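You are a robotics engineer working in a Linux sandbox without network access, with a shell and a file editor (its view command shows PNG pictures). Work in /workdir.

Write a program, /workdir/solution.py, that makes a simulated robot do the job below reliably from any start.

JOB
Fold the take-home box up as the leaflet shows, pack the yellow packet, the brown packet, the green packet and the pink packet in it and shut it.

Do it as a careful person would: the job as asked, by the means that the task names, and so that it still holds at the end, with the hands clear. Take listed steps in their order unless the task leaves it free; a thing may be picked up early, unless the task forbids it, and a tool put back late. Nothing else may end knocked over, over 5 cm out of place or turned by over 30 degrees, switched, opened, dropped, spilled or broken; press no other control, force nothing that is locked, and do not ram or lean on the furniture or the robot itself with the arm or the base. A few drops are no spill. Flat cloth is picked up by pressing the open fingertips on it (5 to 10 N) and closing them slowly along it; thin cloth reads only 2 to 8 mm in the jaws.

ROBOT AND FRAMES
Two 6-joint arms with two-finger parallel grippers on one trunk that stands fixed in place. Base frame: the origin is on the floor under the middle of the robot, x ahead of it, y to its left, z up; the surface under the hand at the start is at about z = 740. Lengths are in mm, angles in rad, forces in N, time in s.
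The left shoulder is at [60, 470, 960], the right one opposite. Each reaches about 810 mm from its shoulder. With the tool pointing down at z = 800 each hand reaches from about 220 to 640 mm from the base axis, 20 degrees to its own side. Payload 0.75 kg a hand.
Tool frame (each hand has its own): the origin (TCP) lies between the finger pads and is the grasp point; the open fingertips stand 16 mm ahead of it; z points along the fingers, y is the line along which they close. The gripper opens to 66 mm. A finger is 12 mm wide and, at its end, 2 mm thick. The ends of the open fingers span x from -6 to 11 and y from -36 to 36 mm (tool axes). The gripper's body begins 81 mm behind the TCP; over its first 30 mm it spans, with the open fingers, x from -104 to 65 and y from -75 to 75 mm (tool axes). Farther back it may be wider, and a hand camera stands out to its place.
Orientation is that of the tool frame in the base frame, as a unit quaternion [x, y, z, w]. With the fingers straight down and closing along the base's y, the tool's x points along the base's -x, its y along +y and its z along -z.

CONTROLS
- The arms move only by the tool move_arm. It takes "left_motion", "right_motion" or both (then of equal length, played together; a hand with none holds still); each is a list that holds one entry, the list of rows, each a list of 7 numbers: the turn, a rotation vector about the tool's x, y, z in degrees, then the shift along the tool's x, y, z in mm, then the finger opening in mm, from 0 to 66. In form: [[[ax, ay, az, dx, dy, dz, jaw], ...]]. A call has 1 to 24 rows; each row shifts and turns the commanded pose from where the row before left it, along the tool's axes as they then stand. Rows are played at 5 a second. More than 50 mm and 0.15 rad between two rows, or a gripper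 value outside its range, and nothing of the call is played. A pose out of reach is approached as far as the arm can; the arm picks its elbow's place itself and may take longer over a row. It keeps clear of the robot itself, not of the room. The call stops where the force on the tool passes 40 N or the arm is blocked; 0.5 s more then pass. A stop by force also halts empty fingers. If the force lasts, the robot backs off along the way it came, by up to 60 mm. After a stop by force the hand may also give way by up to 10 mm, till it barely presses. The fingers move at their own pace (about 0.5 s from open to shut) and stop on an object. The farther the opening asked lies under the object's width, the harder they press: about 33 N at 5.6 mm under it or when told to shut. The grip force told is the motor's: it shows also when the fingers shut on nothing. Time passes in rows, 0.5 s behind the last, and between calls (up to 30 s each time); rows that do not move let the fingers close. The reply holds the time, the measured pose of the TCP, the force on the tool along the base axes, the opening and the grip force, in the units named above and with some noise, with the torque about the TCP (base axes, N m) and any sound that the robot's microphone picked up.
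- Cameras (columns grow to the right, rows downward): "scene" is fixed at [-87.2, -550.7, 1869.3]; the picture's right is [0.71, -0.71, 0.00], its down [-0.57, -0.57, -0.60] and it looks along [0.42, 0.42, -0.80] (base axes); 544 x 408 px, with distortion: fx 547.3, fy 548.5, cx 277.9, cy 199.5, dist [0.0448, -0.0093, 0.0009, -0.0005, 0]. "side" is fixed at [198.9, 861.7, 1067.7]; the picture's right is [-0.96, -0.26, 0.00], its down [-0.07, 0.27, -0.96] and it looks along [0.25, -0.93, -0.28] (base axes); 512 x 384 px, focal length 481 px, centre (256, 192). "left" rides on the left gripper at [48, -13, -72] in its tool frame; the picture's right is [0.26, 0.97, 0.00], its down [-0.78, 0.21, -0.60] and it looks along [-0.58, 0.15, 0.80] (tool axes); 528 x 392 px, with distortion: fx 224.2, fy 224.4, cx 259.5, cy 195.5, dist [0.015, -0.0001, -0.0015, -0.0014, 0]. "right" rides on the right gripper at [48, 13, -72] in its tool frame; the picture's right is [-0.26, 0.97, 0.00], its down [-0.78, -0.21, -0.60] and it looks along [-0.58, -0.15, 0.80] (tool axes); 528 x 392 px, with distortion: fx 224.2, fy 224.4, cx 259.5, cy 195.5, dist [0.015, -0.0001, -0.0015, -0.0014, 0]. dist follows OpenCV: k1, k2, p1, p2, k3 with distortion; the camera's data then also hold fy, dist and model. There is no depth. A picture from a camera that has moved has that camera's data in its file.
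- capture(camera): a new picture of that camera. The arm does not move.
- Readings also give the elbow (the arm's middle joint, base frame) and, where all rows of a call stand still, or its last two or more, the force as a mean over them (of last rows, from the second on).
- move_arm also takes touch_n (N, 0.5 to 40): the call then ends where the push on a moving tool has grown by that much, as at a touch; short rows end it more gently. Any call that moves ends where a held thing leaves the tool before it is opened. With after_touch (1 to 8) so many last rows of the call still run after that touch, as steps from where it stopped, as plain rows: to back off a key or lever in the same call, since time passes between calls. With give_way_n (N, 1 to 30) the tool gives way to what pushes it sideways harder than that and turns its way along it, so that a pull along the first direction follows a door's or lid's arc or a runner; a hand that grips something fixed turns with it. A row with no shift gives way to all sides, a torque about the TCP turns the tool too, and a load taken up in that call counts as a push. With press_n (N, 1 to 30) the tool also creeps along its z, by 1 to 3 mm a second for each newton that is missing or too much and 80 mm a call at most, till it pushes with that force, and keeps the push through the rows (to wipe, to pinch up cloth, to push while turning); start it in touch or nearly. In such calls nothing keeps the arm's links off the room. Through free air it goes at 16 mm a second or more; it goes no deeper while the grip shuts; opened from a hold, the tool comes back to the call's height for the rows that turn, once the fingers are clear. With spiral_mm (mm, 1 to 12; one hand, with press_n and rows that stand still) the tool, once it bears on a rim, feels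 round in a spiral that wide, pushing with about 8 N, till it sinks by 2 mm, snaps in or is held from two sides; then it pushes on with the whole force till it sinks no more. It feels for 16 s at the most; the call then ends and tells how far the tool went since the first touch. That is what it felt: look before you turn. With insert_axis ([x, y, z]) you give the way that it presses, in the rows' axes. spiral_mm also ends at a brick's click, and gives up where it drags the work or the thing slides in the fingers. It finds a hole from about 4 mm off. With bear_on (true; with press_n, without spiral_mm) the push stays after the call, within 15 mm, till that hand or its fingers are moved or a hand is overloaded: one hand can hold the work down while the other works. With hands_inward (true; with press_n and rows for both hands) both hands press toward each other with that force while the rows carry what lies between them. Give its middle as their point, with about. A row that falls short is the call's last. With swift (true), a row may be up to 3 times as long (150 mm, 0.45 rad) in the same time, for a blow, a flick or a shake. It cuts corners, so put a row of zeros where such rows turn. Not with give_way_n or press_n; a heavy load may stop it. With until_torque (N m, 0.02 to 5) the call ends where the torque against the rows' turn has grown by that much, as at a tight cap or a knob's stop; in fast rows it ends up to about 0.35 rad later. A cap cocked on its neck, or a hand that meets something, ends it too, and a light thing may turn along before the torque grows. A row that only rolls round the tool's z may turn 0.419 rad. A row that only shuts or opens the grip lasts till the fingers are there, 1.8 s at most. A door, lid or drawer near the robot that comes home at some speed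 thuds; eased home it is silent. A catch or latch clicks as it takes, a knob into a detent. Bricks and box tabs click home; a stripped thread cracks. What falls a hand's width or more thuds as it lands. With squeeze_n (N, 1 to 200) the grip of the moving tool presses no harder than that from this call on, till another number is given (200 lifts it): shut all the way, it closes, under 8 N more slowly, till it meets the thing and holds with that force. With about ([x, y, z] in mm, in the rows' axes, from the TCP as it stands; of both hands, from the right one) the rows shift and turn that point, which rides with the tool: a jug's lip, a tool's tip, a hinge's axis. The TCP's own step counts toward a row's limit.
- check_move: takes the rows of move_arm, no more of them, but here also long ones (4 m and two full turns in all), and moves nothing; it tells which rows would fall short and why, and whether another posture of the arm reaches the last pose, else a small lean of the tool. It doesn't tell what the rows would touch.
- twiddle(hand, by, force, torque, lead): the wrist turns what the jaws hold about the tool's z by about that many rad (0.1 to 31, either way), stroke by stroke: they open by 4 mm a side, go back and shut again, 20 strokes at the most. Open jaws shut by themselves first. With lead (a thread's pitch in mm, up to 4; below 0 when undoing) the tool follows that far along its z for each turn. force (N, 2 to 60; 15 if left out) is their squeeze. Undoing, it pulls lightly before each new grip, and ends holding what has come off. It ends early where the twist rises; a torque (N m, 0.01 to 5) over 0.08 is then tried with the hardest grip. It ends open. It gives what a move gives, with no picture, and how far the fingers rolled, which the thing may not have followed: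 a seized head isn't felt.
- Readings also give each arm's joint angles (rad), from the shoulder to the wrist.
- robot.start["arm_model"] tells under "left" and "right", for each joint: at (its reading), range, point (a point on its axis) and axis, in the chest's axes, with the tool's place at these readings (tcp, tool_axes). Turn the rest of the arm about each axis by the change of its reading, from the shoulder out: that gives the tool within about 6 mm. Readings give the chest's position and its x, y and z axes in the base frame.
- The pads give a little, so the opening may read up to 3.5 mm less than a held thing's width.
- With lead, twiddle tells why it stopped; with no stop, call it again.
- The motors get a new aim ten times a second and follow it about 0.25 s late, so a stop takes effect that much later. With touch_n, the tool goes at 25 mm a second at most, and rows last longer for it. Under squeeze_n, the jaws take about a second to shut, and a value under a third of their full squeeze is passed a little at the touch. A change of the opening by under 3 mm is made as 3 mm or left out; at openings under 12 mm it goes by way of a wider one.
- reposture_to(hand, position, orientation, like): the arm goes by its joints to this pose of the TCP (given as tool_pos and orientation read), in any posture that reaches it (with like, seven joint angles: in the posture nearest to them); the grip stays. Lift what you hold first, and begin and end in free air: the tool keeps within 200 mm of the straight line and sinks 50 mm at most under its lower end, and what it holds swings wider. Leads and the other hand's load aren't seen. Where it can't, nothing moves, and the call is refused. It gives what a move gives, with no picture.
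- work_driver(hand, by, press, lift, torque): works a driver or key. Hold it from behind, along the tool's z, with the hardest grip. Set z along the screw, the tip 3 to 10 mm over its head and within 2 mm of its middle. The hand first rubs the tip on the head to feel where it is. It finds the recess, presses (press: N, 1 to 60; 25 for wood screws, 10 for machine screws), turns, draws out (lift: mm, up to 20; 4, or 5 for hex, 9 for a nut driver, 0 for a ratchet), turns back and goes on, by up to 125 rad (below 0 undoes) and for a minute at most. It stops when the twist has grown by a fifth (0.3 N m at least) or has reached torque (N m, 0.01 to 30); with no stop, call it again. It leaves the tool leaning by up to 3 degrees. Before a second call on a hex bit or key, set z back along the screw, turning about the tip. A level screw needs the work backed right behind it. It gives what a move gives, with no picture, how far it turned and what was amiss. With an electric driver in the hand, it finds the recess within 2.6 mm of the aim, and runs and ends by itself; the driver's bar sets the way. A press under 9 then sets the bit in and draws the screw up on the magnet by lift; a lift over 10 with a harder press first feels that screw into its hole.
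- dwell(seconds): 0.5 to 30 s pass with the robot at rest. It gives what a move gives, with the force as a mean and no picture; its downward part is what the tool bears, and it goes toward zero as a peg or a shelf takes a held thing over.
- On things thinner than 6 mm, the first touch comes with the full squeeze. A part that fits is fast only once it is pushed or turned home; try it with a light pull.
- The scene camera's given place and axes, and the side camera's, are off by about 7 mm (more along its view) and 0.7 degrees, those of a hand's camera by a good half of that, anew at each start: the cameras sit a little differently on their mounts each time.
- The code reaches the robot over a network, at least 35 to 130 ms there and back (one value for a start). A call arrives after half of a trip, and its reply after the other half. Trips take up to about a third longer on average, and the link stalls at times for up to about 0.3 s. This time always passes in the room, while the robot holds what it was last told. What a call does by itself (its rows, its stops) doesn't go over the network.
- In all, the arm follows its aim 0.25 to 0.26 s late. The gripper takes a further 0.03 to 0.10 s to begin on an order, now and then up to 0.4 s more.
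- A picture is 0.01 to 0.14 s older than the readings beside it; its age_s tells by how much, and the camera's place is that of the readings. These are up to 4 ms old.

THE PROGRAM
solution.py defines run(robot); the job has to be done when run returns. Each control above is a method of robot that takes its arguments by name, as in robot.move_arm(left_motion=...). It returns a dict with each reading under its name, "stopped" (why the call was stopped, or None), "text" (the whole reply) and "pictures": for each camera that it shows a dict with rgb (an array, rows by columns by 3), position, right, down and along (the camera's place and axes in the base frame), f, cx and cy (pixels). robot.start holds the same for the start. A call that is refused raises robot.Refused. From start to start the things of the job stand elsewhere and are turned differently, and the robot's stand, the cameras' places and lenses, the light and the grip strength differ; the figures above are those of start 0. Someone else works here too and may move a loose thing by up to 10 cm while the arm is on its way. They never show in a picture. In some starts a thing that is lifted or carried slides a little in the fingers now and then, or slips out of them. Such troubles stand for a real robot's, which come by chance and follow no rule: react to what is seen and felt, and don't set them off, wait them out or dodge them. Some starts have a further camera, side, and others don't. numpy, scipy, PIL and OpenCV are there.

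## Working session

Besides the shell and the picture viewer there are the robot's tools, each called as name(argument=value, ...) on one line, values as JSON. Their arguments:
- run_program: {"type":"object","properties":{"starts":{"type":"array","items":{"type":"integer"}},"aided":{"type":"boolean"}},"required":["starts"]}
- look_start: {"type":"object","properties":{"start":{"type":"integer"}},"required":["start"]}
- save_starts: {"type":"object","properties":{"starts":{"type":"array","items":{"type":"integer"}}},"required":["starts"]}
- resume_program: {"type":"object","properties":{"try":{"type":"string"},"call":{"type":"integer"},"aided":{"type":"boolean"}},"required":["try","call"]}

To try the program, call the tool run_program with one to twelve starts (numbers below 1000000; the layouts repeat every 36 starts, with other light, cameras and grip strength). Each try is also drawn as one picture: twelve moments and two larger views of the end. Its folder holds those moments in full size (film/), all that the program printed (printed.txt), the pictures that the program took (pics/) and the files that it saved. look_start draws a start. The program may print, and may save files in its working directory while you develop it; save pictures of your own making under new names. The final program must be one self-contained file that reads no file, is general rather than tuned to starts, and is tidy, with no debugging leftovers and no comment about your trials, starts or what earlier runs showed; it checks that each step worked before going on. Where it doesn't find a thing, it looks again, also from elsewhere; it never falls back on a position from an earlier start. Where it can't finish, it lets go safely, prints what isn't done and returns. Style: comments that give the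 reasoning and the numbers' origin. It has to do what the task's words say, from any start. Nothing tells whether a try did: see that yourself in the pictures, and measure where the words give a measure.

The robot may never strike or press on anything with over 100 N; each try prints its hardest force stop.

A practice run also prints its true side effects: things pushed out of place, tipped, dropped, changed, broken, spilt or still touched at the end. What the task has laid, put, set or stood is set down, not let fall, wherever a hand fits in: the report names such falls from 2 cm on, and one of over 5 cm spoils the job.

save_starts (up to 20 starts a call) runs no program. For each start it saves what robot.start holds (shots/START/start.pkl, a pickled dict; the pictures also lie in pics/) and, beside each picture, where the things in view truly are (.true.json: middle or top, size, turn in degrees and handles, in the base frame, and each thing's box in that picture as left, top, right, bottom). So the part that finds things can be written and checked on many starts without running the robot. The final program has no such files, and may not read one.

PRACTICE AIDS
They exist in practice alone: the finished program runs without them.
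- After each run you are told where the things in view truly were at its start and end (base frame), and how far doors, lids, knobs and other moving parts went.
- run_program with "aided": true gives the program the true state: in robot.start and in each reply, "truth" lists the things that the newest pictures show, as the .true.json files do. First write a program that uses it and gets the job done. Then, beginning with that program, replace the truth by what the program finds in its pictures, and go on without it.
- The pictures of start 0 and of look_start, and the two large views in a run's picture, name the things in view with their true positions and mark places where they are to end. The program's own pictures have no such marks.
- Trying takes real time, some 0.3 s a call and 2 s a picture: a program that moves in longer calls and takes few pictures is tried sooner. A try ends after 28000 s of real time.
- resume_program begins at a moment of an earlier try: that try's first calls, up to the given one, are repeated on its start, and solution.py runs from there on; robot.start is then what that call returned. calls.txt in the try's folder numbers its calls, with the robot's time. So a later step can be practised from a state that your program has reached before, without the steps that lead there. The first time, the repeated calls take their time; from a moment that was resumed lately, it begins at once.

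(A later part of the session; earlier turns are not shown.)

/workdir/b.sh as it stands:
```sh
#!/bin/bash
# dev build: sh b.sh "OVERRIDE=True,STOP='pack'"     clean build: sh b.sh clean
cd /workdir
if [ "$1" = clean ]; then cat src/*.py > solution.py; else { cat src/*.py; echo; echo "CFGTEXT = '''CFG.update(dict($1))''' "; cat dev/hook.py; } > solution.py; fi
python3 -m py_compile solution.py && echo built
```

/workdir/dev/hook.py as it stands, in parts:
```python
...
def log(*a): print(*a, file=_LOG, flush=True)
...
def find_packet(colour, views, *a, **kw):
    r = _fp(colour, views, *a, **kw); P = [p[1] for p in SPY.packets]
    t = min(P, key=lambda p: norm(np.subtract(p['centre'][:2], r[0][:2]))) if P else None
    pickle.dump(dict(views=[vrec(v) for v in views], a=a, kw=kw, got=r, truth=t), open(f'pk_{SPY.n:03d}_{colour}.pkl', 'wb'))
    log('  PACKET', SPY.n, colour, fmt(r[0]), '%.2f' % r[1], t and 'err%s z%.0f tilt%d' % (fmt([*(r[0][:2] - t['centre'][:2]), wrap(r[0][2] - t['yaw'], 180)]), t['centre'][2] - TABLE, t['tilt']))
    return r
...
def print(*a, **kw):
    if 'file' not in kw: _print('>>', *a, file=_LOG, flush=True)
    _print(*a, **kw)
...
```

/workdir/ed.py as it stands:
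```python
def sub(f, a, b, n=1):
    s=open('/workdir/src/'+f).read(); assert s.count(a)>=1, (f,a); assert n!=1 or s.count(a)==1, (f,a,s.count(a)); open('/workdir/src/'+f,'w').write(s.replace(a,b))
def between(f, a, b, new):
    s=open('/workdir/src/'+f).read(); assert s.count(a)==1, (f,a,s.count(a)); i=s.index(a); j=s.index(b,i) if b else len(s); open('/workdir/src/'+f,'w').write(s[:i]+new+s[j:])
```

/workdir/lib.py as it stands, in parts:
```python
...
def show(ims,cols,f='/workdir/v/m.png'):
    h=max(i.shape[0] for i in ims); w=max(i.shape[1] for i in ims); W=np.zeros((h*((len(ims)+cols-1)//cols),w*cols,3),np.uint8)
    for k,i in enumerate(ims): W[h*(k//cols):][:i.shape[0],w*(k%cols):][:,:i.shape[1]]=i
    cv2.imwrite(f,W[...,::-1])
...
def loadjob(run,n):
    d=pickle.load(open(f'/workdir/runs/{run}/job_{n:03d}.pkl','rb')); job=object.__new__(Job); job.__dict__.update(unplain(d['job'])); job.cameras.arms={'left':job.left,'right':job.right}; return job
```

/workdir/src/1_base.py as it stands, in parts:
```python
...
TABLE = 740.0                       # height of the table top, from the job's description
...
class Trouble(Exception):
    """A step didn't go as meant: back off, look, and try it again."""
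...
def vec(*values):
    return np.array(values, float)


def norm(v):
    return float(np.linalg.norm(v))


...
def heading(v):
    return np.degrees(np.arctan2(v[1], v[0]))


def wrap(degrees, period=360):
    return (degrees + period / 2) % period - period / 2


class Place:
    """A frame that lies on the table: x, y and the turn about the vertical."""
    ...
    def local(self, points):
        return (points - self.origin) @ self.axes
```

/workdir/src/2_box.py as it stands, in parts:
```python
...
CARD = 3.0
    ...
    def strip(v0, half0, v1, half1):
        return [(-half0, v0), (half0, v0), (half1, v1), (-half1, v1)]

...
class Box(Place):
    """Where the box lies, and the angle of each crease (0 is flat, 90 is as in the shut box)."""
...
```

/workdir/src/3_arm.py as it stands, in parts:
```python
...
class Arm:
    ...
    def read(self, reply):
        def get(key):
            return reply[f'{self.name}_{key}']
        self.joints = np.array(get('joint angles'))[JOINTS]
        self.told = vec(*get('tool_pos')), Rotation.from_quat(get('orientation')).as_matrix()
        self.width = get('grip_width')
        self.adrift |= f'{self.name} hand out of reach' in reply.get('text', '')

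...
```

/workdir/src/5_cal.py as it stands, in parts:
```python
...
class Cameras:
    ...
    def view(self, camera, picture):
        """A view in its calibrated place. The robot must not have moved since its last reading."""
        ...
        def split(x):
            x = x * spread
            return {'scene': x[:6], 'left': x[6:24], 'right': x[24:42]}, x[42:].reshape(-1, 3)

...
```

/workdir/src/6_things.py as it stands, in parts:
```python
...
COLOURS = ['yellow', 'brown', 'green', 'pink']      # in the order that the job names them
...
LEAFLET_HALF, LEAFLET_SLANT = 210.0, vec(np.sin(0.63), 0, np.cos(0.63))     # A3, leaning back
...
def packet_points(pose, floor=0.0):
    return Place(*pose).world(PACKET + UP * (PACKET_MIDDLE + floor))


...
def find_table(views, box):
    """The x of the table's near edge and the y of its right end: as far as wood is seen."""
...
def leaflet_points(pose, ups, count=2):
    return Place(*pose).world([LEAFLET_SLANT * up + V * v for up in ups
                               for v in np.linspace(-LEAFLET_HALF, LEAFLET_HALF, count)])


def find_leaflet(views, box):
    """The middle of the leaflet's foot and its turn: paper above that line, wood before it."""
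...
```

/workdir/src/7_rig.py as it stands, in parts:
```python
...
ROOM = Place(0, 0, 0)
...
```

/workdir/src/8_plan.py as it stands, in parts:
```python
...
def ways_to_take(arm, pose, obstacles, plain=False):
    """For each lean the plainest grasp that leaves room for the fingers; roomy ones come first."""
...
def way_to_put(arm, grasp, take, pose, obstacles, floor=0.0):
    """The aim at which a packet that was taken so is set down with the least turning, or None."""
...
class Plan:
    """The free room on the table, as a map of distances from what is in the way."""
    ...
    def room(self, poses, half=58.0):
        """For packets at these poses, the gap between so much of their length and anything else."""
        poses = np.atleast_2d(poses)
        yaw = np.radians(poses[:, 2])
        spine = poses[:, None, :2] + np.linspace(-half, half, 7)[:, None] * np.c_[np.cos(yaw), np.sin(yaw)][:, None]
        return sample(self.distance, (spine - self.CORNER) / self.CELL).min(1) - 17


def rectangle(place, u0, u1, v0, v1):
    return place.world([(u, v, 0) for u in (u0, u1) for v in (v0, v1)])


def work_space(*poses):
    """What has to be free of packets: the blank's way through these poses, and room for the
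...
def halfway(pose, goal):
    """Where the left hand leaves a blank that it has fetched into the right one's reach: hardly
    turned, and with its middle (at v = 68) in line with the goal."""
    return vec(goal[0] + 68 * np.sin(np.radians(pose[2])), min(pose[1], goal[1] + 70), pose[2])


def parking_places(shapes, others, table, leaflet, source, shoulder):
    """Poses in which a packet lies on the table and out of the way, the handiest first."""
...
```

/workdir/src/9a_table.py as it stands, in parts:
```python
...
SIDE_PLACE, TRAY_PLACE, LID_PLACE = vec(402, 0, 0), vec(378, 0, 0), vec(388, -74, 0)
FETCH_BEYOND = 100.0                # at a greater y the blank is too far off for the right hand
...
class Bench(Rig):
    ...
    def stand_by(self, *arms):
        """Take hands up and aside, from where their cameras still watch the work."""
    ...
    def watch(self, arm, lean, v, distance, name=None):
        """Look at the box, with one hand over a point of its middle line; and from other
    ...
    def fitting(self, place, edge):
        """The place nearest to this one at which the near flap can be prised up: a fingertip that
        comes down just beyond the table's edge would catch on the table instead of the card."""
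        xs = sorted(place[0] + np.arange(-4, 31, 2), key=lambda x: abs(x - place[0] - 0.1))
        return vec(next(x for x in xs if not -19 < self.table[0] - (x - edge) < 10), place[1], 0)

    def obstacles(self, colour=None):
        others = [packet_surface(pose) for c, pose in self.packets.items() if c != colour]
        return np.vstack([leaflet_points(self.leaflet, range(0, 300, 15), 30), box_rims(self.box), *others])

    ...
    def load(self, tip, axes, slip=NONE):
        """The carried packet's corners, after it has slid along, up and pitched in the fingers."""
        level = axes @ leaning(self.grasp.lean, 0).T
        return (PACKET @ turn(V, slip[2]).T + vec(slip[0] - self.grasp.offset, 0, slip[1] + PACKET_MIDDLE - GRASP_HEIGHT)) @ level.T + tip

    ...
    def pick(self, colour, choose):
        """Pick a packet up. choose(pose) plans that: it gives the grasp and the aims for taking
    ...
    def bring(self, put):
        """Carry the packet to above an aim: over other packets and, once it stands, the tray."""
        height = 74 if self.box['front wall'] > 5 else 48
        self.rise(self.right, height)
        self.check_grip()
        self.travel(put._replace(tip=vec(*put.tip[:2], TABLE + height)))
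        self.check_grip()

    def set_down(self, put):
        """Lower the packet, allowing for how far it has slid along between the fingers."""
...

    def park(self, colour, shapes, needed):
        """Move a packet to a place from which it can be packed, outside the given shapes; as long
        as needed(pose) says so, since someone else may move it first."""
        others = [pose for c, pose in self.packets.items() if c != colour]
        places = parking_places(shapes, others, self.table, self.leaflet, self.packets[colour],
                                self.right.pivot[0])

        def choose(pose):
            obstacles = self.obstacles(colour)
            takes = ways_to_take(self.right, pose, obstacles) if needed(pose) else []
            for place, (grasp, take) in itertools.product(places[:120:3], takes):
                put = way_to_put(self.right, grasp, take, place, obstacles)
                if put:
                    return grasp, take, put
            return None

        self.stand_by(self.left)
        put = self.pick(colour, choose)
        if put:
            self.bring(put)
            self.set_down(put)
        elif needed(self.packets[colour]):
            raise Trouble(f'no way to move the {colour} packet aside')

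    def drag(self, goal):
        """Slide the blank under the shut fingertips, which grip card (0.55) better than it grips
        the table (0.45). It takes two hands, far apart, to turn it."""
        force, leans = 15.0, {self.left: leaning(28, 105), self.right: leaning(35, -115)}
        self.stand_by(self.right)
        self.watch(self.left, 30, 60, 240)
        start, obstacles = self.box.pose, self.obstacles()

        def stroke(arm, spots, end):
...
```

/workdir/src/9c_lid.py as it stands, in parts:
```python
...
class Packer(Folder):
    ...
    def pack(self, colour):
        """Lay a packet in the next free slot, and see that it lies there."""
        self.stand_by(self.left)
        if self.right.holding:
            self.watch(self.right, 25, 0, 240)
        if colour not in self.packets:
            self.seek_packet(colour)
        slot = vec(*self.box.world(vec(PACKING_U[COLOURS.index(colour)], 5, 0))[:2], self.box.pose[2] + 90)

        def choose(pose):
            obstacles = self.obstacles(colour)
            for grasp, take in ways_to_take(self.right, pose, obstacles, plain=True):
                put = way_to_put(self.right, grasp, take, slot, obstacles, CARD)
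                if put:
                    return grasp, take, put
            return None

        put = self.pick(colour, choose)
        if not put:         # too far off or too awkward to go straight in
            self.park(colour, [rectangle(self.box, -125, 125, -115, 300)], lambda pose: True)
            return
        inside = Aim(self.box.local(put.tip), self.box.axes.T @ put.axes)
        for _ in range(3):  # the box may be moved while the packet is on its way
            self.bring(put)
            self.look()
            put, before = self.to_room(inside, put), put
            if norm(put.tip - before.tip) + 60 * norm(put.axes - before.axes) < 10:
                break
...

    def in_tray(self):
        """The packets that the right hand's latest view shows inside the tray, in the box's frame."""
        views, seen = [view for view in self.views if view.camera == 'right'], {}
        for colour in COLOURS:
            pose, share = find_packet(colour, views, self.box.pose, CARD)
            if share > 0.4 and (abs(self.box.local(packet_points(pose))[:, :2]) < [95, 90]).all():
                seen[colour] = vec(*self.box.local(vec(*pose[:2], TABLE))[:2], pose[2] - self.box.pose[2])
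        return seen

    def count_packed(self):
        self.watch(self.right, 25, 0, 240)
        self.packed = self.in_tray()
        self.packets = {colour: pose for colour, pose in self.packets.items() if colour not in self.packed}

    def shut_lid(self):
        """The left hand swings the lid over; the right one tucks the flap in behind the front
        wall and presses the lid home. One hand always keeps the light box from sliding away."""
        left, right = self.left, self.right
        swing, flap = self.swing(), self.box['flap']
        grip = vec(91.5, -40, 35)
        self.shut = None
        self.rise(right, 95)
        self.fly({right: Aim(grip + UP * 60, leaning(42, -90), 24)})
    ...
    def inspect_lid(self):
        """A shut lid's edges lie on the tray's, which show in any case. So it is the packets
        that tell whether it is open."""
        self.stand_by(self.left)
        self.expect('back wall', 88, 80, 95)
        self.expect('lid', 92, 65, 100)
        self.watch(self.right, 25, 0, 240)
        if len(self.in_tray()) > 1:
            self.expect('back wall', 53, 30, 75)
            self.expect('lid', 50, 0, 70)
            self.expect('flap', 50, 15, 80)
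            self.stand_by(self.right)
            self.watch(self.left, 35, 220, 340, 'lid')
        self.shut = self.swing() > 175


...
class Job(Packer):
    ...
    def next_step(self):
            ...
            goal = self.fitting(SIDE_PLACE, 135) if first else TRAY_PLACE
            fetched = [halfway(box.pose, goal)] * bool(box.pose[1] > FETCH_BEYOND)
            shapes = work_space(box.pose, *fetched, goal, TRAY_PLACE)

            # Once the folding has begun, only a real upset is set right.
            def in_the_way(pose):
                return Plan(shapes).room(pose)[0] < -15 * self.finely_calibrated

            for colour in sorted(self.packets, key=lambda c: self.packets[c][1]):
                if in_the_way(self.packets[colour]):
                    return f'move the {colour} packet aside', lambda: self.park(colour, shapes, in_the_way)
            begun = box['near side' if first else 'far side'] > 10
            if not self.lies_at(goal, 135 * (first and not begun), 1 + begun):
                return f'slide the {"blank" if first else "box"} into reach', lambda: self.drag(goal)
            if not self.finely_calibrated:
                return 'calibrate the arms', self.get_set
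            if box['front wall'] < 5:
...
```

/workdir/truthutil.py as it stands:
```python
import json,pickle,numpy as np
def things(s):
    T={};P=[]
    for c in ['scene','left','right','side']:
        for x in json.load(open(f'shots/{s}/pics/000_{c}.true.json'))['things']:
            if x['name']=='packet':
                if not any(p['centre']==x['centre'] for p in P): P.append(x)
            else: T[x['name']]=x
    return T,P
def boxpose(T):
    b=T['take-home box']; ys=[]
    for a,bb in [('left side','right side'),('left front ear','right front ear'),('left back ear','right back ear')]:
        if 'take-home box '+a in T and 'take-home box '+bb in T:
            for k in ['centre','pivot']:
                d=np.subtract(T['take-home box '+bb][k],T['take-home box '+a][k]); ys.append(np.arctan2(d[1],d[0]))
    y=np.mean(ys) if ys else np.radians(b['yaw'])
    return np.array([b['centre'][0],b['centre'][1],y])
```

```bash
cd /workdir; cat > t26.py <<'E'
from lib import *
ALL=pickle.load(open('v/views.pkl','rb')); out={}
for s in range(36):
    T,P=things(s); tb=boxpose(T); tb[2]=np.degrees(tb[2]); b=Box(*tb); W=ALL[s]
    Q={c:find_packet(c,W)[0] for c in COLOURS}
    out[s]=dict(box=tb,packets=Q,table=find_table(W,b),leaflet=find_leaflet(W,b))
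    print(s,tb.round(),out[s]['table'],out[s]['leaflet'].round(),*[q.round().astype(int).tolist() for q in Q.values()])
pickle.dump(out,open('v/layouts.pkl','wb'))
E
python3 t26.py | sed 's/np.float64//g; s/  */ /g'
```

```text
0 [434. 80. -3.] ((219.0), (-302.0)) [589. 139. 1.] [292, -254, 73] [471, -327, 8] [619, -213, 82] [505, -195, 134]
1 [487. 174. 22.] ((301.0), (-326.0)) [724. 195. -10.] [404, -131, 57] [477, -256, 7] [602, -49, 171] [639, -229, 138]
2 [465. 201. 9.] ((255.0), (-282.0)) [610. 88. -6.] [290, -173, 86] [394, -141, 59] [483, -111, 94] [618, -205, 157]
3 [365. 58. -2.] ((225.0), (-218.0)) [646. 142. 1.] [274, -217, 101] [385, -183, 99] [471, -219, 98] [598, -143, 8]
4 [410. 18. -13.] ((255.0), (-278.0)) [656. 93. 0.] [336, -196, 138] [648, -270, 81] [486, -255, 91] [560, -263, 95]
5 [420. 38. -19.] ((253.0), (-378.0)) [622. 130. -5.] [330, -278, 93] [405, -269, 107] [554, -318, 161] [647, -177, 154]
6 [509. 229. 21.] ((331.0), (-298.0)) [691. 152. 2.] [390, -191, 78] [524, -49, 47] [662, -206, 103] [517, -177, 147]
7 [417. 167. -12.] ((331.0), (-278.0)) [656. 277. 1.] [335, -136, 103] [461, -148, 66] [557, -35, 87] [599, -200, 3]
8 [418. 69. 12.] ((239.0), (-426.0)) [614. 42. -1.] [299, -253, 76] [385, -221, 101] [565, -207, 90] [484, -195, 75]
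9 [374. 64. 9.] ((205.0), (-322.0)) [646. 181. -9.] [310, -145, 87] [568, -9, 101] [407, -224, 101] [549, -266, 163]
10 [476. 150. 2.] ((331.0), (-322.0)) [695. 155. -8.] [380, -135, 131] [707, -201, 87] [571, -123, 168] [597, -239, 79]
11 [337. 132. 1.] ((205.0), (-378.0)) [621. 188. -5.] [299, -213, 90] [625, -151, 16] [466, -192, 98] [618, -304, 167]
12 [405. 101. -4.] ((205.0), (-326.0)) [641. 77. 11.] [300, -183, 80] [457, -197, 90] [550, -82, 71] [642, -241, 131]
13 [482. 165. 11.] ((253.0), (-330.0)) [663. 206. -13.] [331, -241, 82] [394, -145, 85] [478, -144, 96] [566, -106, 104]
14 [355. 68. -26.] ((203.0), (-326.0)) [610. 172. -10.] [274, -218, 95] [368, -226, 98] [597, -238, 81] [482, -280, -1]
15 [430. 148. 25.] ((331.0), (-274.0)) [673. 154. -3.] [324, -162, 109] [420, -154, 102] [558, -86, 171] [570, -167, 170]
16 [445. 35. -3.] ((241.0), (-370.0)) [617. 43. 1.] [361, -192, 62] [338, -318, 1] [444, -233, 89] [523, -200, 59]
17 [421. 106. -12.] ((255.0), (-222.0)) [615. 218. 6.] [540, -450, 120] [558, -154, 88] [492, -135, 91] [645, -155, 105]
18 [384. -4. -4.] ((207.0), (-374.0)) [560. 207. 2.] [298, -274, 91] [611, -212, 66] [406, -199, 147] [517, -261, 78]
19 [405. 61. 7.] ((205.0), (-422.0)) [648. -5. 9.] [412, -307, 114] [280, -316, 88] [327, -193, 6] [530, -206, 131]
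20 [392. 44. 4.] ((203.0), (-426.0)) [582. 79. 7.] [287, -275, 112] [630, -284, 121] [404, -248, 139] [523, -238, 78]
21 [380. 170. 8.] ((205.0), (-326.0)) [623. 156. 16.] [290, -167, 68] [378, -220, 103] [474, -116, 86] [582, -158, 111]
22 [427. 50. -13.] ((331.0), (-370.0)) [640. 169. 1.] [310, -150, 91] [400, -264, 107] [601, -233, 100] [504, -237, 73]
23 [448. 146. -14.] ((255.0), (-274.0)) [697. 206. 11.] [301, -120, 97] [389, -147, 118] [543, -126, 61] [638, -142, 82]
24 [459. 154. 19.] ((301.0), (-326.0)) [726. 195. -7.] [424, -79, 5] [415, -187, 99] [535, -139, 82] [678, -174, 91]
25 [497. 193. 6.] ((259.0), (-274.0)) [654. 107. 3.] [332, -125, 56] [423, -92, 83] [490, -122, 90] [553, -82, 90]
26 [354. 75. 5.] ((203.0), (-326.0)) [646. 104. 8.] [329, -145, 89] [382, -186, 89] [437, -242, 90] [557, -193, 95]
27 [489. 206. 20.] ((311.0), (-278.0)) [690. 209. 0.] [338, -53, 52] [430, -174, 97] [519, -96, 95] [640, -98, 16]
28 [422. 109. 16.] ((253.0), (-374.0)) [666. 116. -11.] [342, -272, 117] [441, -286, 88] [520, -199, 103] [678, -226, 30]
29 [417. 67. -11.] ((253.0), (-378.0)) [674. 153. -2.] [333, -284, 114] [709, -199, 90] [494, -135, 2] [548, -226, 36]
30 [422. 157. 19.] ((253.0), (-274.0)) [663. 186. 10.] [336, -171, 49] [423, -123, 90] [494, -117, 80] [666, -120, 47]
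31 [483. 201. -12.] ((295.0), (-218.0)) [703. 214. 4.] [424, -170, 80] [300, -3, 84] [580, -53, 84] [596, -190, 30]
32 [367. 197. 22.] ((231.0), (-222.0)) [646. 213. 14.] [336, -86, 92] [394, -81, 93] [474, -84, 120] [583, -88, 73]
33 [395. 68. 7.] ((207.0), (-322.0)) [610. 225. 5.] [293, -232, 65] [377, -187, 88] [618, -104, 82] [458, -206, 70]
34 [447. 12. -1.] ((255.0), (-374.0)) [688. 85. -16.] [335, -290, 127] [433, -255, 87] [491, -270, 91] [637, -226, 9]
35 [390. 108. 30.] ((331.0), (-374.0)) [604. 141. -6.] [285, -298, 73] [380, -164, 165] [568, -193, 38] [555, -330, 14]
```

```bash
cd /workdir; python3 - <<'E'
from ed import sub, between
between('8_plan.py','def parking_places',None,'''def parking_places(shapes, movers, others, table, leaflet, shoulder):
    """Poses in which the first of the packets to be moved lies on the table and out of the way;
    those first that are handy and leave good places for the later ones."""
    near, end = table
    off_table = Plan([rectangle(ROOM, 0, near + 2, -600, 600), rectangle(ROOM, 0, 1000, -600, end + 2)])
    fixed = Plan(shapes + [rectangle(Place(*leaflet), -10, 400, -LEAFLET_HALF - 10, LEAFLET_HALF + 10)])
    poses = np.array(list(itertools.product(range(220, 720, 8), range(-430, 100, 6), range(0, 180, 15))), float)
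    # Each gap should be roomy, and has to be above nothing. A crimped end may overhang.
    gaps = np.array([fixed.room(poses), off_table.room(poses, 36), off_table.room(poses) + 22])
    # The hand reaches farther where it can lean back along the packet.
    out = poses[:, :2] - shoulder[:2]
    spare = 560 + 115 * np.cos(np.radians(heading(out.T) - poses[:, 2])) ** 2 - np.linalg.norm(out, axis=1)
    fit = (gaps > 0).all(0) & (spare > 0)
    poses = poses[fit]
    plain_cost = (np.maximum([[12], [12], [34]] - gaps, 0).sum(0) + 0.1 * np.maximum(40 - spare, 0))[fit]

    def options(source, lying, count):
        packets = Plan([packet_points(pose) for pose in lying])
        their_fingers = Plan([rectangle(Place(*pose), -14, 14, -30, 30) for pose in lying])
        gaps = np.array([packets.room(poses) - 3, packets.room(poses, 12) - 15, their_fingers.room(poses)])
        cost = plain_cost + np.maximum(12 - gaps, 0).sum(0) + 0.01 * np.linalg.norm((poses - source)[:, :2], axis=1)
        cost[(gaps <= 0).any(0)] = np.inf
        for _ in range(count):      # the best ones that differ clearly
            if not np.isfinite(cost).any():
                return
            yield cost.min(), (pose := poses[cost.argmin()])
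            cost[np.linalg.norm((poses - pose)[:, :2], axis=1) + abs(wrap(poses[:, 2] - pose[2], 180)) < 32] = np.inf

    plans, ranked = [(0.0, [])], []
    for k, source in enumerate(movers):
        plans = sorted(((cost + more, placed + [pose]) for cost, placed in plans
                        for more, pose in options(source, placed + movers[k + 1:] + others, 8 if k else 50)),
                       key=lambda plan: plan[0])[:50]
        ranked = [tuple(placed[0]) for _, placed in plans] + ranked
    return [vec(*pose) for pose in dict.fromkeys(ranked)], bool(plans)
''')
E
cat > t27.py <<'E'
from lib import *
L=pickle.load(open('v/layouts.pkl','rb')); j=loadjob('064_start2',14)
import re
for f in sorted(glob.glob('runs/06*/log.txt')):
    m=re.search(r'SURVEY.*table \[(.*?)\] leaflet \[(.*?)\] (\{.*\})',open(f).read())
    if m:
        s=int(f.split('start')[1].split('/')[0])%36; n=lambda t:np.array(t.strip('[]').split(),float)
        L[s].update(table=n(m[1]),leaflet=n(m[2]),packets={k:n(v) for k,v in eval(m[3]).items()},known=1)
ims=[]
for s in (map(int,sys.argv[1:]) if sys.argv[1:] else range(36)):
    d=L[s]; P=dict(d['packets']); j.table=list(d['table']); j.leaflet=d['leaflet']; j.box=Box(*d['box']); j.packets=P
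    if j.table[0]>320: j.table[0]=255
    if s==17 and 'known' not in d: P['yellow']=vec(360,-130,80)
    goal=j.fitting(SIDE_PLACE,135); shapes=work_space(j.box.pose,*[halfway(j.box.pose,goal)]*bool(j.box.pose[1]>FETCH_BEYOND),goal,TRAY_PLACE)
    P0=dict(P); out=[]; t=time.time()
    for _ in range(7):
        mv=[c for c in sorted(P,key=lambda c:P[c][1]) if Plan(shapes).room(P[c])[0]<0]
        if not mv: break
        order,places=j.parking_order(mv,shapes) if hasattr(j,'parking_order') else (mv,parking_places(shapes,[P[c] for c in mv],[P[c] for c in P if c not in mv],j.table,j.leaflet,j.right.pivot[0])[0])
        c=order[0]; ob=j.obstacles(c); takes=ways_to_take(j.right,P[c],ob)
        for k,(place,(g,take)) in enumerate(itertools.product(places,takes)):
            if way_to_put(j.right,g,take,place,ob): P[c]=place; out.append(f'{c[0]}{k}'); break
        else: out.append(f'FAIL {c} places{len(places)} takes{len(takes)}'); break
    print(s,'known' in d,np.int32(j.table),out,'%.1f'%(time.time()-t))
    im=np.full((520,560,3),255,np.uint8); px=lambda X:np.int32(np.c_[110-np.array(X)[:,1],760-np.array(X)[:,0]][:,::1])
    im=np.full((600,560,3),255,np.uint8)
    for sh in shapes: cv2.fillConvexPoly(im,cv2.convexHull(px(sh)),(220,220,220))
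    cv2.polylines(im,[px([(j.table[0],200),(j.table[0],j.table[1]),(800,j.table[1])])],False,(0,0,0),2); cv2.polylines(im,[px(leaflet_points(j.leaflet,(0,)))],False,(255,0,0),3)
    for c,col in zip(COLOURS,[(230,200,0),(120,60,30),(0,160,0),(255,100,180)]):
        cv2.polylines(im,[cv2.convexHull(px(packet_points(P0[c])))],True,col,2); cv2.fillConvexPoly(im,cv2.convexHull(px(packet_points(P[c]))),col)
    cv2.putText(im,str(s),(5,40),0,1.4,(255,0,0),3); ims.append(cv2.resize(im,None,fx=.33,fy=.33,interpolation=cv2.INTER_AREA))
show(ims,9)
E
python3 t27.py
```

```text
0 True [ 207 -382] ['p0'] 0.2
1 True [ 305 -326] ['y0', 'g1'] 0.7
2 True [ 257 -282] ['y0', 'b0', 'g0'] 0.6
3 False [ 225 -218] ['g1', 'b0', 'p0'] 0.5
4 True [ 249 -374] ['y0'] 0.1
5 True [ 251 -378] ['b0'] 0.1
6 True [ 249 -330] ['y0', 'p0', 'b0'] 1.7
7 False [ 255 -278] ['b0', 'y0', 'g0'] 0.7
8 True [ 203 -430] ['b0', 'p0'] 1.4
9 False [ 205 -322] ['g0', 'y0'] 0.7
10 True [ 303 -326] ['y0', 'g0'] 0.6
11 True [ 207 -374] ['y0', 'g0'] 1.0
12 True [ 209 -322] ['b0', 'y0', 'g0'] 1.6
13 True [ 253 -330] ['y0', 'g0', 'b0', 'p0'] 3.1
14 True [ 209 -322] ['b0', 'y0'] 0.6
15 True [ 261 -278] ['y0', 'p0', 'b0', 'g5'] 1.4
16 False [ 241 -370] ['g0', 'y0'] 0.9
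17 False [ 255 -222] ['FAIL green places0 takes5'] 0.1
18 False [ 207 -374] ['g0'] 0.2
19 False [ 205 -422] ['p0', 'g0'] 1.3
20 False [ 203 -426] ['g0'] 0.2
21 False [ 205 -326] ['b0', 'y0', 'g0'] 1.8
22 False [ 255 -370] ['b0', 'y0'] 0.9
23 False [ 255 -274] ['b0', 'g0', 'y0'] 0.7
24 False [ 301 -326] ['b0', 'g0', 'y0'] 1.5
25 False [ 259 -274] ['y0', 'g0', 'b3', 'p0'] 1.4
26 False [ 203 -326] ['g0', 'b0', 'y0'] 1.9
27 False [ 311 -278] ['b0', 'g0', 'y0'] 1.0
28 False [ 253 -374] ['g0'] 0.2
29 False [ 253 -378] ['g0'] 0.2
30 False [ 253 -274] ['y0', 'b0', 'g0'] 1.2
31 False [ 295 -218] ['y0', 'FAIL brown places0 takes5'] 0.4
32 False [ 231 -222] ['p0', 'y0', 'g1', 'b1'] 1.1
33 False [ 207 -322] ['y0', 'p0', 'b0'] 1.8
34 False [ 255 -374] [] 0.0
35 False [ 255 -374] ['b0'] 0.2
```

View /workdir/v/m.png

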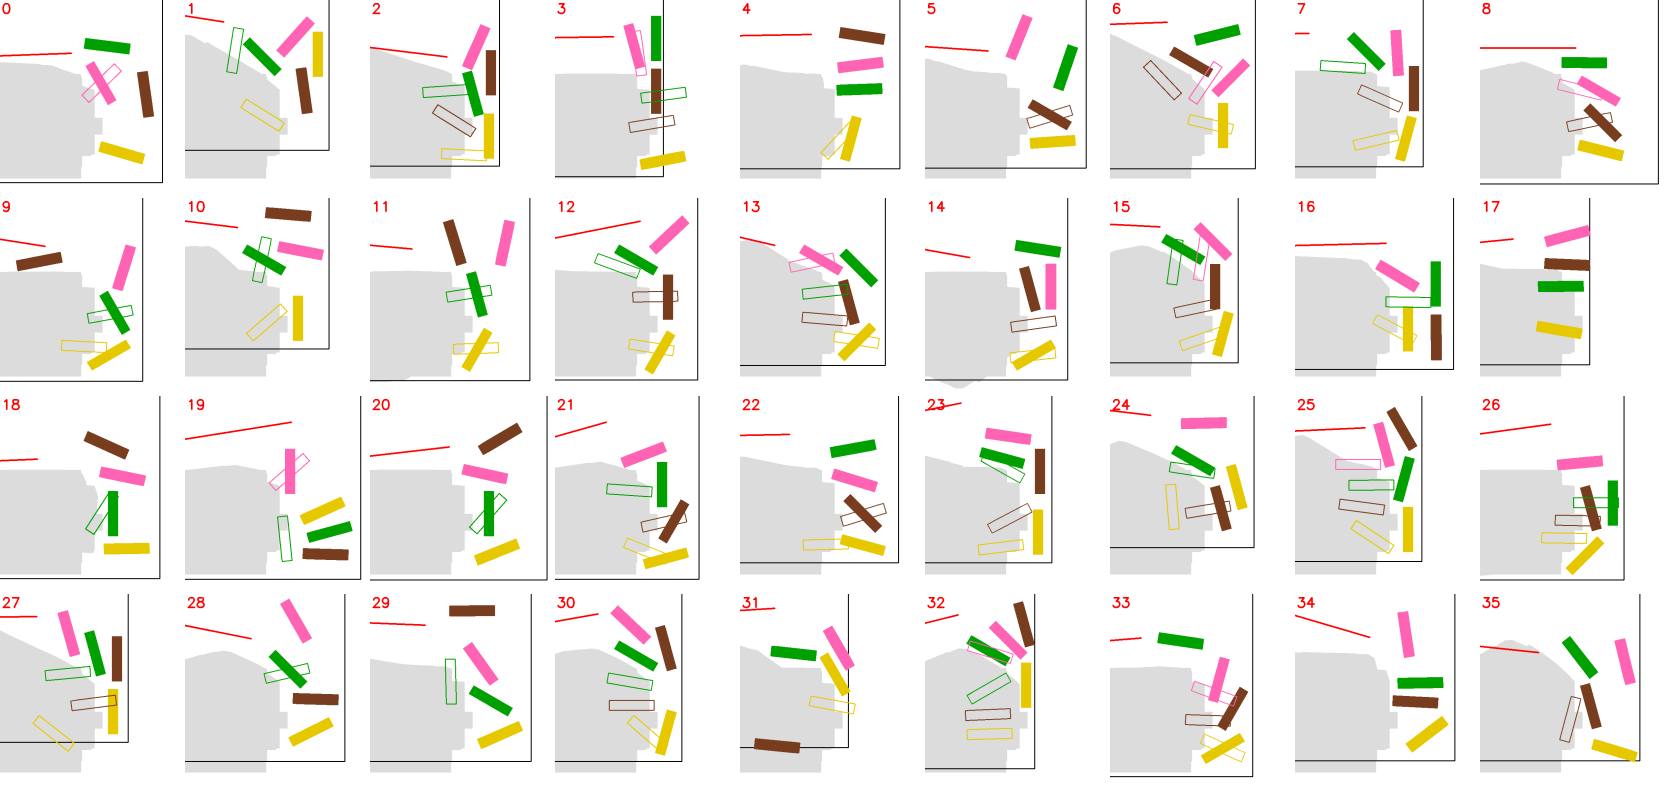

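```bash
cd /workdir; python3 - <<'E'
from ed import sub, between
between('9a_table.py','    def park(self','    def drag(self','''    def park(self, colours, shapes, needed):
        """Move one of these packets to a place outside the given shapes from which it can be
        packed; as long as needed(pose) says so, since someone else may move it first."""
        def choose(pose):
            obstacles = self.obstacles(colour)
            takes = ways_to_take(self.right, pose, obstacles) if colour not in colours or needed(pose) else []
            for place, (grasp, take) in itertools.product(places, takes):
                put = way_to_put(self.right, grasp, take, place, obstacles)
                if put:
                    return grasp, take, put
            return None

        # On a tight table it may take another order, or another packet has to make room first.
        # Failing that, any one that can be moved is.
        orders = [colours[k:] + colours[:k] for k in range(len(colours))]
        orders += [[c, *colours] for c in self.packets if c not in colours] + [[c] for c in colours]
        for order in orders:
            colour = order[0]
            places = parking_places(shapes, [self.packets[c] for c in order],
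                                    [pose for c, pose in self.packets.items() if c not in order],
                                    self.table, self.leaflet, self.right.pivot[0])
            if choose(self.packets[colour]):
                break
        else:
            raise Trouble(f'no way to move the {colours[0]} packet aside')
        self.stand_by(self.left)
        put = self.pick(colour, choose)
        if put:
            self.bring(put)
            self.set_down(put)

''')
between('8_plan.py','    plans, ranked = [',None,'''    plans = [(0.0, [])]
    for k, source in enumerate(movers):
        plans = sorted(((cost + more, placed + [pose]) for cost, placed in plans
                        for more, pose in options(source, placed + movers[k + 1:] + others, 8 if k else 50)),
                       key=lambda plan: plan[0])[:50]
    return [vec(*pose) for pose in dict.fromkeys(tuple(placed[0]) for _, placed in plans)]
''')
sub('8_plan.py','''    """Poses in which the first of the packets to be moved lies on the table and out of the way;
    those first that are handy and leave good places for the later ones."""''','''    """Poses in which the first of the packets to be moved lies on the table, out of the way, and
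    leaves places for the later ones. The handiest come first."""''')
between('9c_lid.py',"            for colour in sorted(self.packets, key=lambda c: self.packets[c][1]):","            begun =",'''            movers = sorted((c for c in self.packets if in_the_way(self.packets[c])), key=lambda c: self.packets[c][1])
            if movers:
                return f'move the {movers[0]} packet aside', lambda: self.park(movers, shapes, in_the_way)
''')
sub('9c_lid.py',"self.park(colour, [rect","self.park([colour], [rect")
between('9c_lid.py',"    def in_tray(self):","    def shut_lid",'''    def in_tray(self):
        """Look into the tray, from high enough for all of it to show between the fingers: the
        packets that lie there, with their poses in the box's frame."""
        self.watch(self.right, 25, 15, 300)
        views, seen = [view for view in self.views if view.camera == 'right'], {}
        for colour in COLOURS:
            pose, share = find_packet(colour, views, self.box.pose, CARD)
            if share > 0.4 and (abs(self.box.local(packet_points(pose))[:, :2]) < [100, 100]).all():
                seen[colour] = vec(*self.box.local(vec(*pose[:2], TABLE))[:2], pose[2] - self.box.pose[2])
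        return seen

    def count_packed(self):
        self.packed = self.in_tray()
        self.packets = {colour: pose for colour, pose in self.packets.items() if colour not in self.packed}

''')
sub('9c_lid.py',"""        self.watch(self.right, 25, 0, 240)
        if len(self.in_tray()) > 1:""","""        if len(self.in_tray()) > 1:""")
E
sed -i 's/j.right.pivot\[0\])\[0\])/j.right.pivot[0]))/' t27.py; python3 t27.py 2 15 25 32; sh b.sh "MAX=4,STOP='calibrate'"
```

```text
2 True [ 257 -282] ['y0', 'b0', 'g0'] 0.7
15 True [ 261 -278] ['y0', 'p0', 'b0', 'g5'] 1.4
25 False [ 259 -274] ['y0', 'g0', 'b3', 'p0'] 1.4
32 False [ 231 -222] ['p0', 'y0', 'g1', 'b1'] 0.7
built
```

run_program(starts=[17,31,32], aided=true)

```text
start 17: the program ran to its end; ended at 112 s after 80 calls; force stops 0; side effects: none; picture: runs/066_start17/film.png
truly, at the start (base frame, mm): take-home box middle [421.0, 106.0, 741.0], turned -12.0 degrees; packet middle [312.0, -153.0, 752.0], turned 104.0 degrees; take-home box inside top [422.0, 108.0, 743.0], turned -12.0 degrees; packet middle [559.0, -153.0, 752.0], turned -91.0 degrees; packet middle [493.0, -135.0, 752.0], turned -89.0 degrees; packet middle [646.0, -153.0, 752.0], turned 106.0 degrees; take-home box left side middle [311.0, 131.0, 741.0], turned to 0.0 degrees (shut 90.0, open 0.0); take-home box left back ear middle [334.0, 236.0, 741.0], turned to 0.0 degrees (shut 90.0, open 0.0); take-home box left front ear middle [287.0, 23.0, 741.0], turned to -0.0 degrees (shut 90.0, open 0.0); take-home box back wall middle [444.0, 212.0, 741.0], turned to -0.0 degrees (shut 90.0, open 0.0); take-home box front wall middle [398.0, 1.0, 741.0], turned to -0.0 degrees (shut 90.0, open 0.0); take-home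 box wall top middle [393.0, -24.0, 741.0], turned to -0.0 degrees (shut 90.0, open 0.0); take-home box inner wall middle [388.0, -48.0, 741.0], turned to 0.0 degrees (shut 90.0, open 0.0); take-home box left lid wing middle [366.0, 338.0, 741.0], turned to 0.0 degrees (shut 90.0, open 0.0); take-home box right side middle [532.0, 82.0, 741.0], turned to 0.0 degrees (shut 90.0, open 0.0); take-home box lid middle [466.0, 313.0, 741.0], turned to 0.0 degrees (shut 90.0, open 0.0)
truly, at the end (base frame, mm): take-home box middle [406.0, 11.0, 742.0], turned -1.0 degrees; packet middle [339.0, -225.0, 752.0], turned 166.0 degrees; take-home box inside top [407.0, 12.0, 743.0], turned -1.0 degrees; packet middle [559.0, -153.0, 752.0], turned -91.0 degrees; packet middle [479.0, -231.0, 752.0], turned -14.0 degrees; packet middle [646.0, -153.0, 752.0], turned 106.0 degrees; take-home box back wall middle [409.0, 119.0, 742.0], turned to -0.0 degrees (shut 90.0, open 0.0); take-home box lid middle [412.0, 222.0, 741.0], turned to 0.0 degrees (shut 90.0, open 0.0); take-home box left back ear middle [296.0, 121.0, 742.0], turned to 0.0 degrees (shut 90.0, open 0.0); take-home box right back ear middle [522.0, 115.0, 742.0], turned to 0.1 degrees (shut 90.0, open 0.0); take-home box left lid wing middle [308.0, 227.0, 742.0], turned to 0.2 degrees (shut 90.0, open 0.0); take-home box right lid wing middle [515.0, 222.0, 742.0], turned to 0.3 degrees (shut 90.0, open 0.0); take-home box left side middle [293.0, 13.0, 742.0], turned to 0.3 degrees (shut 90.0, open 0.0); take-home box right side middle [520.0, 8.0, 742.0], turned to 0.3 degrees (shut 90.0, open 0.0); take-home box lid flap middle [414.0, 320.0, 742.0], turned to 0.2 degrees (shut 90.0, open 0.0); take-home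 box inner wall middle [403.0, -147.0, 742.0], turned to 0.0 degrees (shut 90.0, open 0.0)
truly, parts that move: take-home box left side turns from 90 (shut) to 0 (open) degrees: 0 at the start, 0 to 0.3 on the way, 0.3 at the end; take-home box left back ear turns from 90 (shut) to 0 (open) degrees: 0 at the start, 0 to 0 on the way, 0 at the end; take-home box left front ear turns from 90 (shut) to 0 (open) degrees: -0 at the start, -0 to -0 on the way, 0 at the end; take-home box back wall turns from 90 (shut) to 0 (open) degrees: -0 at the start, -0 to -0 on the way, -0 at the end; take-home box front wall turns from 90 (shut) to 0 (open) degrees: -0 at the start, -0.1 to 0.1 on the way, -0 at the end; take-home box wall top turns from 90 (shut) to 0 (open) degrees: -0 at the start, -0 to 0.7 on the way, 0.7 at the end; take-home box inner wall turns from 90 (shut) to 0 (open) degrees: 0 at the start, 0 to 0 on the way, 0 at the end; take-home box left lid wing turns from 90 (shut) to 0 (open) degrees: 0 at the start, 0 to 0.2 on the way, 0.2 at the end
STOPPED by hook
calls 80 t112 steps 6 last: calibrate the arms | T[406 11 -1]

start 31: the program ran to its end; ended at 125 s after 81 calls; force stops 0; side effects: none; picture: runs/066_start31/film.png
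truly, at the start (base frame, mm): take-home box middle [483.0, 201.0, 742.0], turned -12.0 degrees; packet middle [422.0, -170.0, 752.0], turned -102.0 degrees; take-home box inside top [483.0, 203.0, 743.0], turned -12.0 degrees; packet middle [299.0, 3.0, 752.0], turned -98.0 degrees; packet middle [580.0, -53.0, 752.0], turned -97.0 degrees; packet middle [598.0, -189.0, 752.0], turned 29.0 degrees; take-home box left side middle [372.0, 224.0, 742.0], turned to -0.0 degrees (shut 90.0, open 0.0); take-home box left back ear middle [394.0, 329.0, 742.0], turned to 0.0 degrees (shut 90.0, open 0.0); take-home box left front ear middle [350.0, 116.0, 742.0], turned to -0.0 degrees (shut 90.0, open 0.0); take-home box back wall middle [505.0, 307.0, 742.0], turned to -0.1 degrees (shut 90.0, open 0.0); take-home box front wall middle [461.0, 95.0, 742.0], turned to -0.0 degrees (shut 90.0, open 0.0); take-home box wall top middle [456.0, 71.0, 742.0], turned to 0.0 degrees (shut 90.0, open 0.0); take-home box inner wall middle [451.0, 47.0, 742.0], turned to 0.0 degrees (shut 90.0, open 0.0); take-home box left lid wing middle [425.0, 432.0, 741.0], turned to 0.0 degrees (shut 90.0, open 0.0); take-home box right side middle [594.0, 178.0, 742.0], turned to -0.0 degrees (shut 90.0, open 0.0); take-home box lid middle [525.0, 408.0, 741.0], turned to 0.1 degrees (shut 90.0, open 0.0)
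truly, at the end (base frame, mm): take-home box middle [413.0, 15.0, 742.0], turned -1.0 degrees; packet middle [429.0, -218.0, 752.0], turned -164.0 degrees; take-home box inside top [413.0, 17.0, 743.0], turned -1.0 degrees; packet middle [681.0, -225.0, 752.0], turned -165.0 degrees; packet middle [580.0, -53.0, 752.0], turned -97.0 degrees; packet middle [598.0, -189.0, 752.0], turned 29.0 degrees; take-home box back wall middle [414.0, 123.0, 742.0], turned to -0.1 degrees (shut 90.0, open 0.0); take-home box lid middle [416.0, 226.0, 741.0], turned to 0.0 degrees (shut 90.0, open 0.0); take-home box left back ear middle [302.0, 124.0, 742.0], turned to 0.1 degrees (shut 90.0, open 0.0); take-home box right back ear middle [527.0, 121.0, 742.0], turned to 0.0 degrees (shut 90.0, open 0.0); take-home box left lid wing middle [312.0, 230.0, 742.0], turned to 0.2 degrees (shut 90.0, open 0.0); take-home box right lid wing middle [519.0, 228.0, 742.0], turned to 0.3 degrees (shut 90.0, open 0.0); take-home box left side middle [300.0, 16.0, 742.0], turned to 0.3 degrees (shut 90.0, open 0.0); take-home box right side middle [526.0, 14.0, 742.0], turned to 0.4 degrees (shut 90.0, open 0.0); take-home box lid flap middle [417.0, 325.0, 742.0], turned to 0.2 degrees (shut 90.0, open 0.0); take-home box inner wall middle [411.0, -143.0, 742.0], turned to 0.0 degrees (shut 90.0, open 0.0)
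truly, parts that move: take-home box left side turns from 90 (shut) to 0 (open) degrees: -0 at the start, -0 to 0.3 on the way, 0.3 at the end; take-home box left back ear turns from 90 (shut) to 0 (open) degrees: 0 at the start, 0 to 0.1 on the way, 0.1 at the end; take-home box left front ear turns from 90 (shut) to 0 (open) degrees: -0 at the start, -0 to 0.2 on the way, 0.2 at the end; take-home box back wall turns from 90 (shut) to 0 (open) degrees: -0.1 at the start, -0.1 to 0 on the way, -0.1 at the end; take-home box front wall turns from 90 (shut) to 0 (open) degrees: -0 at the start, -0.1 to 0.1 on the way, 0 at the end; take-home box wall top turns from 90 (shut) to 0 (open) degrees: 0 at the start, 0 to 1 on the way, 1 at the end; take-home box inner wall turns from 90 (shut) to 0 (open) degrees: 0 at the start, 0 to 0 on the way, 0 at the end; take-home box left lid wing turns from 90 (shut) to 0 (open) degrees: 0 at the start, 0 to 0.2 on the way, 0.2 at the end
STOPPED by hook
calls 81 t124 steps 6 last: calibrate the arms | T[413 15 -1] wt=1

start 32: the program ran to its end; ended at 182 s after 129 calls; force stops 0; side effects: none; picture: runs/066_start32/film.png
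truly, at the start (base frame, mm): take-home box middle [367.0, 197.0, 741.0], turned 22.0 degrees; packet middle [335.0, -88.0, 752.0], turned -88.0 degrees; take-home box inside top [366.0, 199.0, 743.0], turned 22.0 degrees; packet middle [395.0, -83.0, 752.0], turned 93.0 degrees; packet middle [476.0, -86.0, 752.0], turned 120.0 degrees; packet middle [586.0, -87.0, 752.0], turned 70.0 degrees; take-home box front wall middle [407.0, 96.0, 741.0], turned to -0.0 degrees (shut 90.0, open 0.0); take-home box right side middle [472.0, 239.0, 741.0], turned to 0.0 degrees (shut 90.0, open 0.0); take-home box left side middle [262.0, 155.0, 741.0], turned to 0.0 degrees (shut 90.0, open 0.0); take-home box back wall middle [327.0, 298.0, 741.0], turned to -0.0 degrees (shut 90.0, open 0.0); take-home box wall top middle [417.0, 73.0, 741.0], turned to -0.0 degrees (shut 90.0, open 0.0); take-home box inner wall middle [426.0, 51.0, 741.0], turned to 0.0 degrees (shut 90.0, open 0.0); take-home box right front ear middle [513.0, 136.0, 741.0], turned to -0.0 degrees (shut 90.0, open 0.0); take-home box left front ear middle [303.0, 53.0, 741.0], turned to -0.0 degrees (shut 90.0, open 0.0); take-home box right back ear middle [432.0, 339.0, 741.0], turned to 0.0 degrees (shut 90.0, open 0.0); take-home box left back ear middle [222.0, 255.0, 741.0], turned to 0.0 degrees (shut 90.0, open 0.0)
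truly, at the end (base frame, mm): take-home box middle [399.0, -5.0, 742.0], turned -1.0 degrees; packet middle [475.0, -205.0, 752.0], turned 179.0 degrees; take-home box inside top [399.0, -3.0, 743.0], turned -1.0 degrees; packet middle [269.0, -202.0, 752.0], turned 179.0 degrees; packet middle [639.0, -184.0, 752.0], turned 13.0 degrees; packet middle [600.0, -111.0, 752.0], turned 45.0 degrees; take-home box back wall middle [401.0, 103.0, 742.0], turned to -0.1 degrees (shut 90.0, open 0.0); take-home box lid middle [403.0, 206.0, 741.0], turned to 0.1 degrees (shut 90.0, open 0.0); take-home box left back ear middle [288.0, 105.0, 742.0], turned to 0.1 degrees (shut 90.0, open 0.0); take-home box right back ear middle [514.0, 101.0, 742.0], turned to 0.1 degrees (shut 90.0, open 0.0); take-home box left lid wing middle [299.0, 211.0, 742.0], turned to 0.8 degrees (shut 90.0, open 0.0); take-home box right lid wing middle [506.0, 207.0, 742.0], turned to 0.5 degrees (shut 90.0, open 0.0); take-home box left side middle [286.0, -3.0, 742.0], turned to 0.4 degrees (shut 90.0, open 0.0); take-home box right side middle [512.0, -7.0, 742.0], turned to 0.4 degrees (shut 90.0, open 0.0); take-home box lid flap middle [405.0, 305.0, 742.0], turned to 0.3 degrees (shut 90.0, open 0.0); take-home box inner wall middle [397.0, -163.0, 742.0], turned to 0.0 degrees (shut 90.0, open 0.0)
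truly, parts that move: take-home box front wall turns from 90 (shut) to 0 (open) degrees: -0 at the start, -0.1 to -0 on the way, 0 at the end; take-home box right side turns from 90 (shut) to 0 (open) degrees: 0 at the start, 0 to 0.4 on the way, 0.4 at the end; take-home box left side turns from 90 (shut) to 0 (open) degrees: 0 at the start, 0 to 0.4 on the way, 0.4 at the end; take-home box back wall turns from 90 (shut) to 0 (open) degrees: -0 at the start, -0.1 to -0 on the way, -0.1 at the end; take-home box wall top turns from 90 (shut) to 0 (open) degrees: -0 at the start, -0 to 1.1 on the way, 1 at the end; take-home box inner wall turns from 90 (shut) to 0 (open) degrees: 0 at the start, 0 to 0 on the way, 0 at the end; take-home box right front ear turns from 90 (shut) to 0 (open) degrees: -0 at the start, -0 to 0.1 on the way, 0.1 at the end; take-home box left front ear turns from 90 (shut) to 0 (open) degrees: -0 at the start, -0 to 0.1 on the way, 0.1 at the end
STOPPED by hook
calls 129 t182 steps 9 last: calibrate the arms | T[399 -5 -1] wt=1
```

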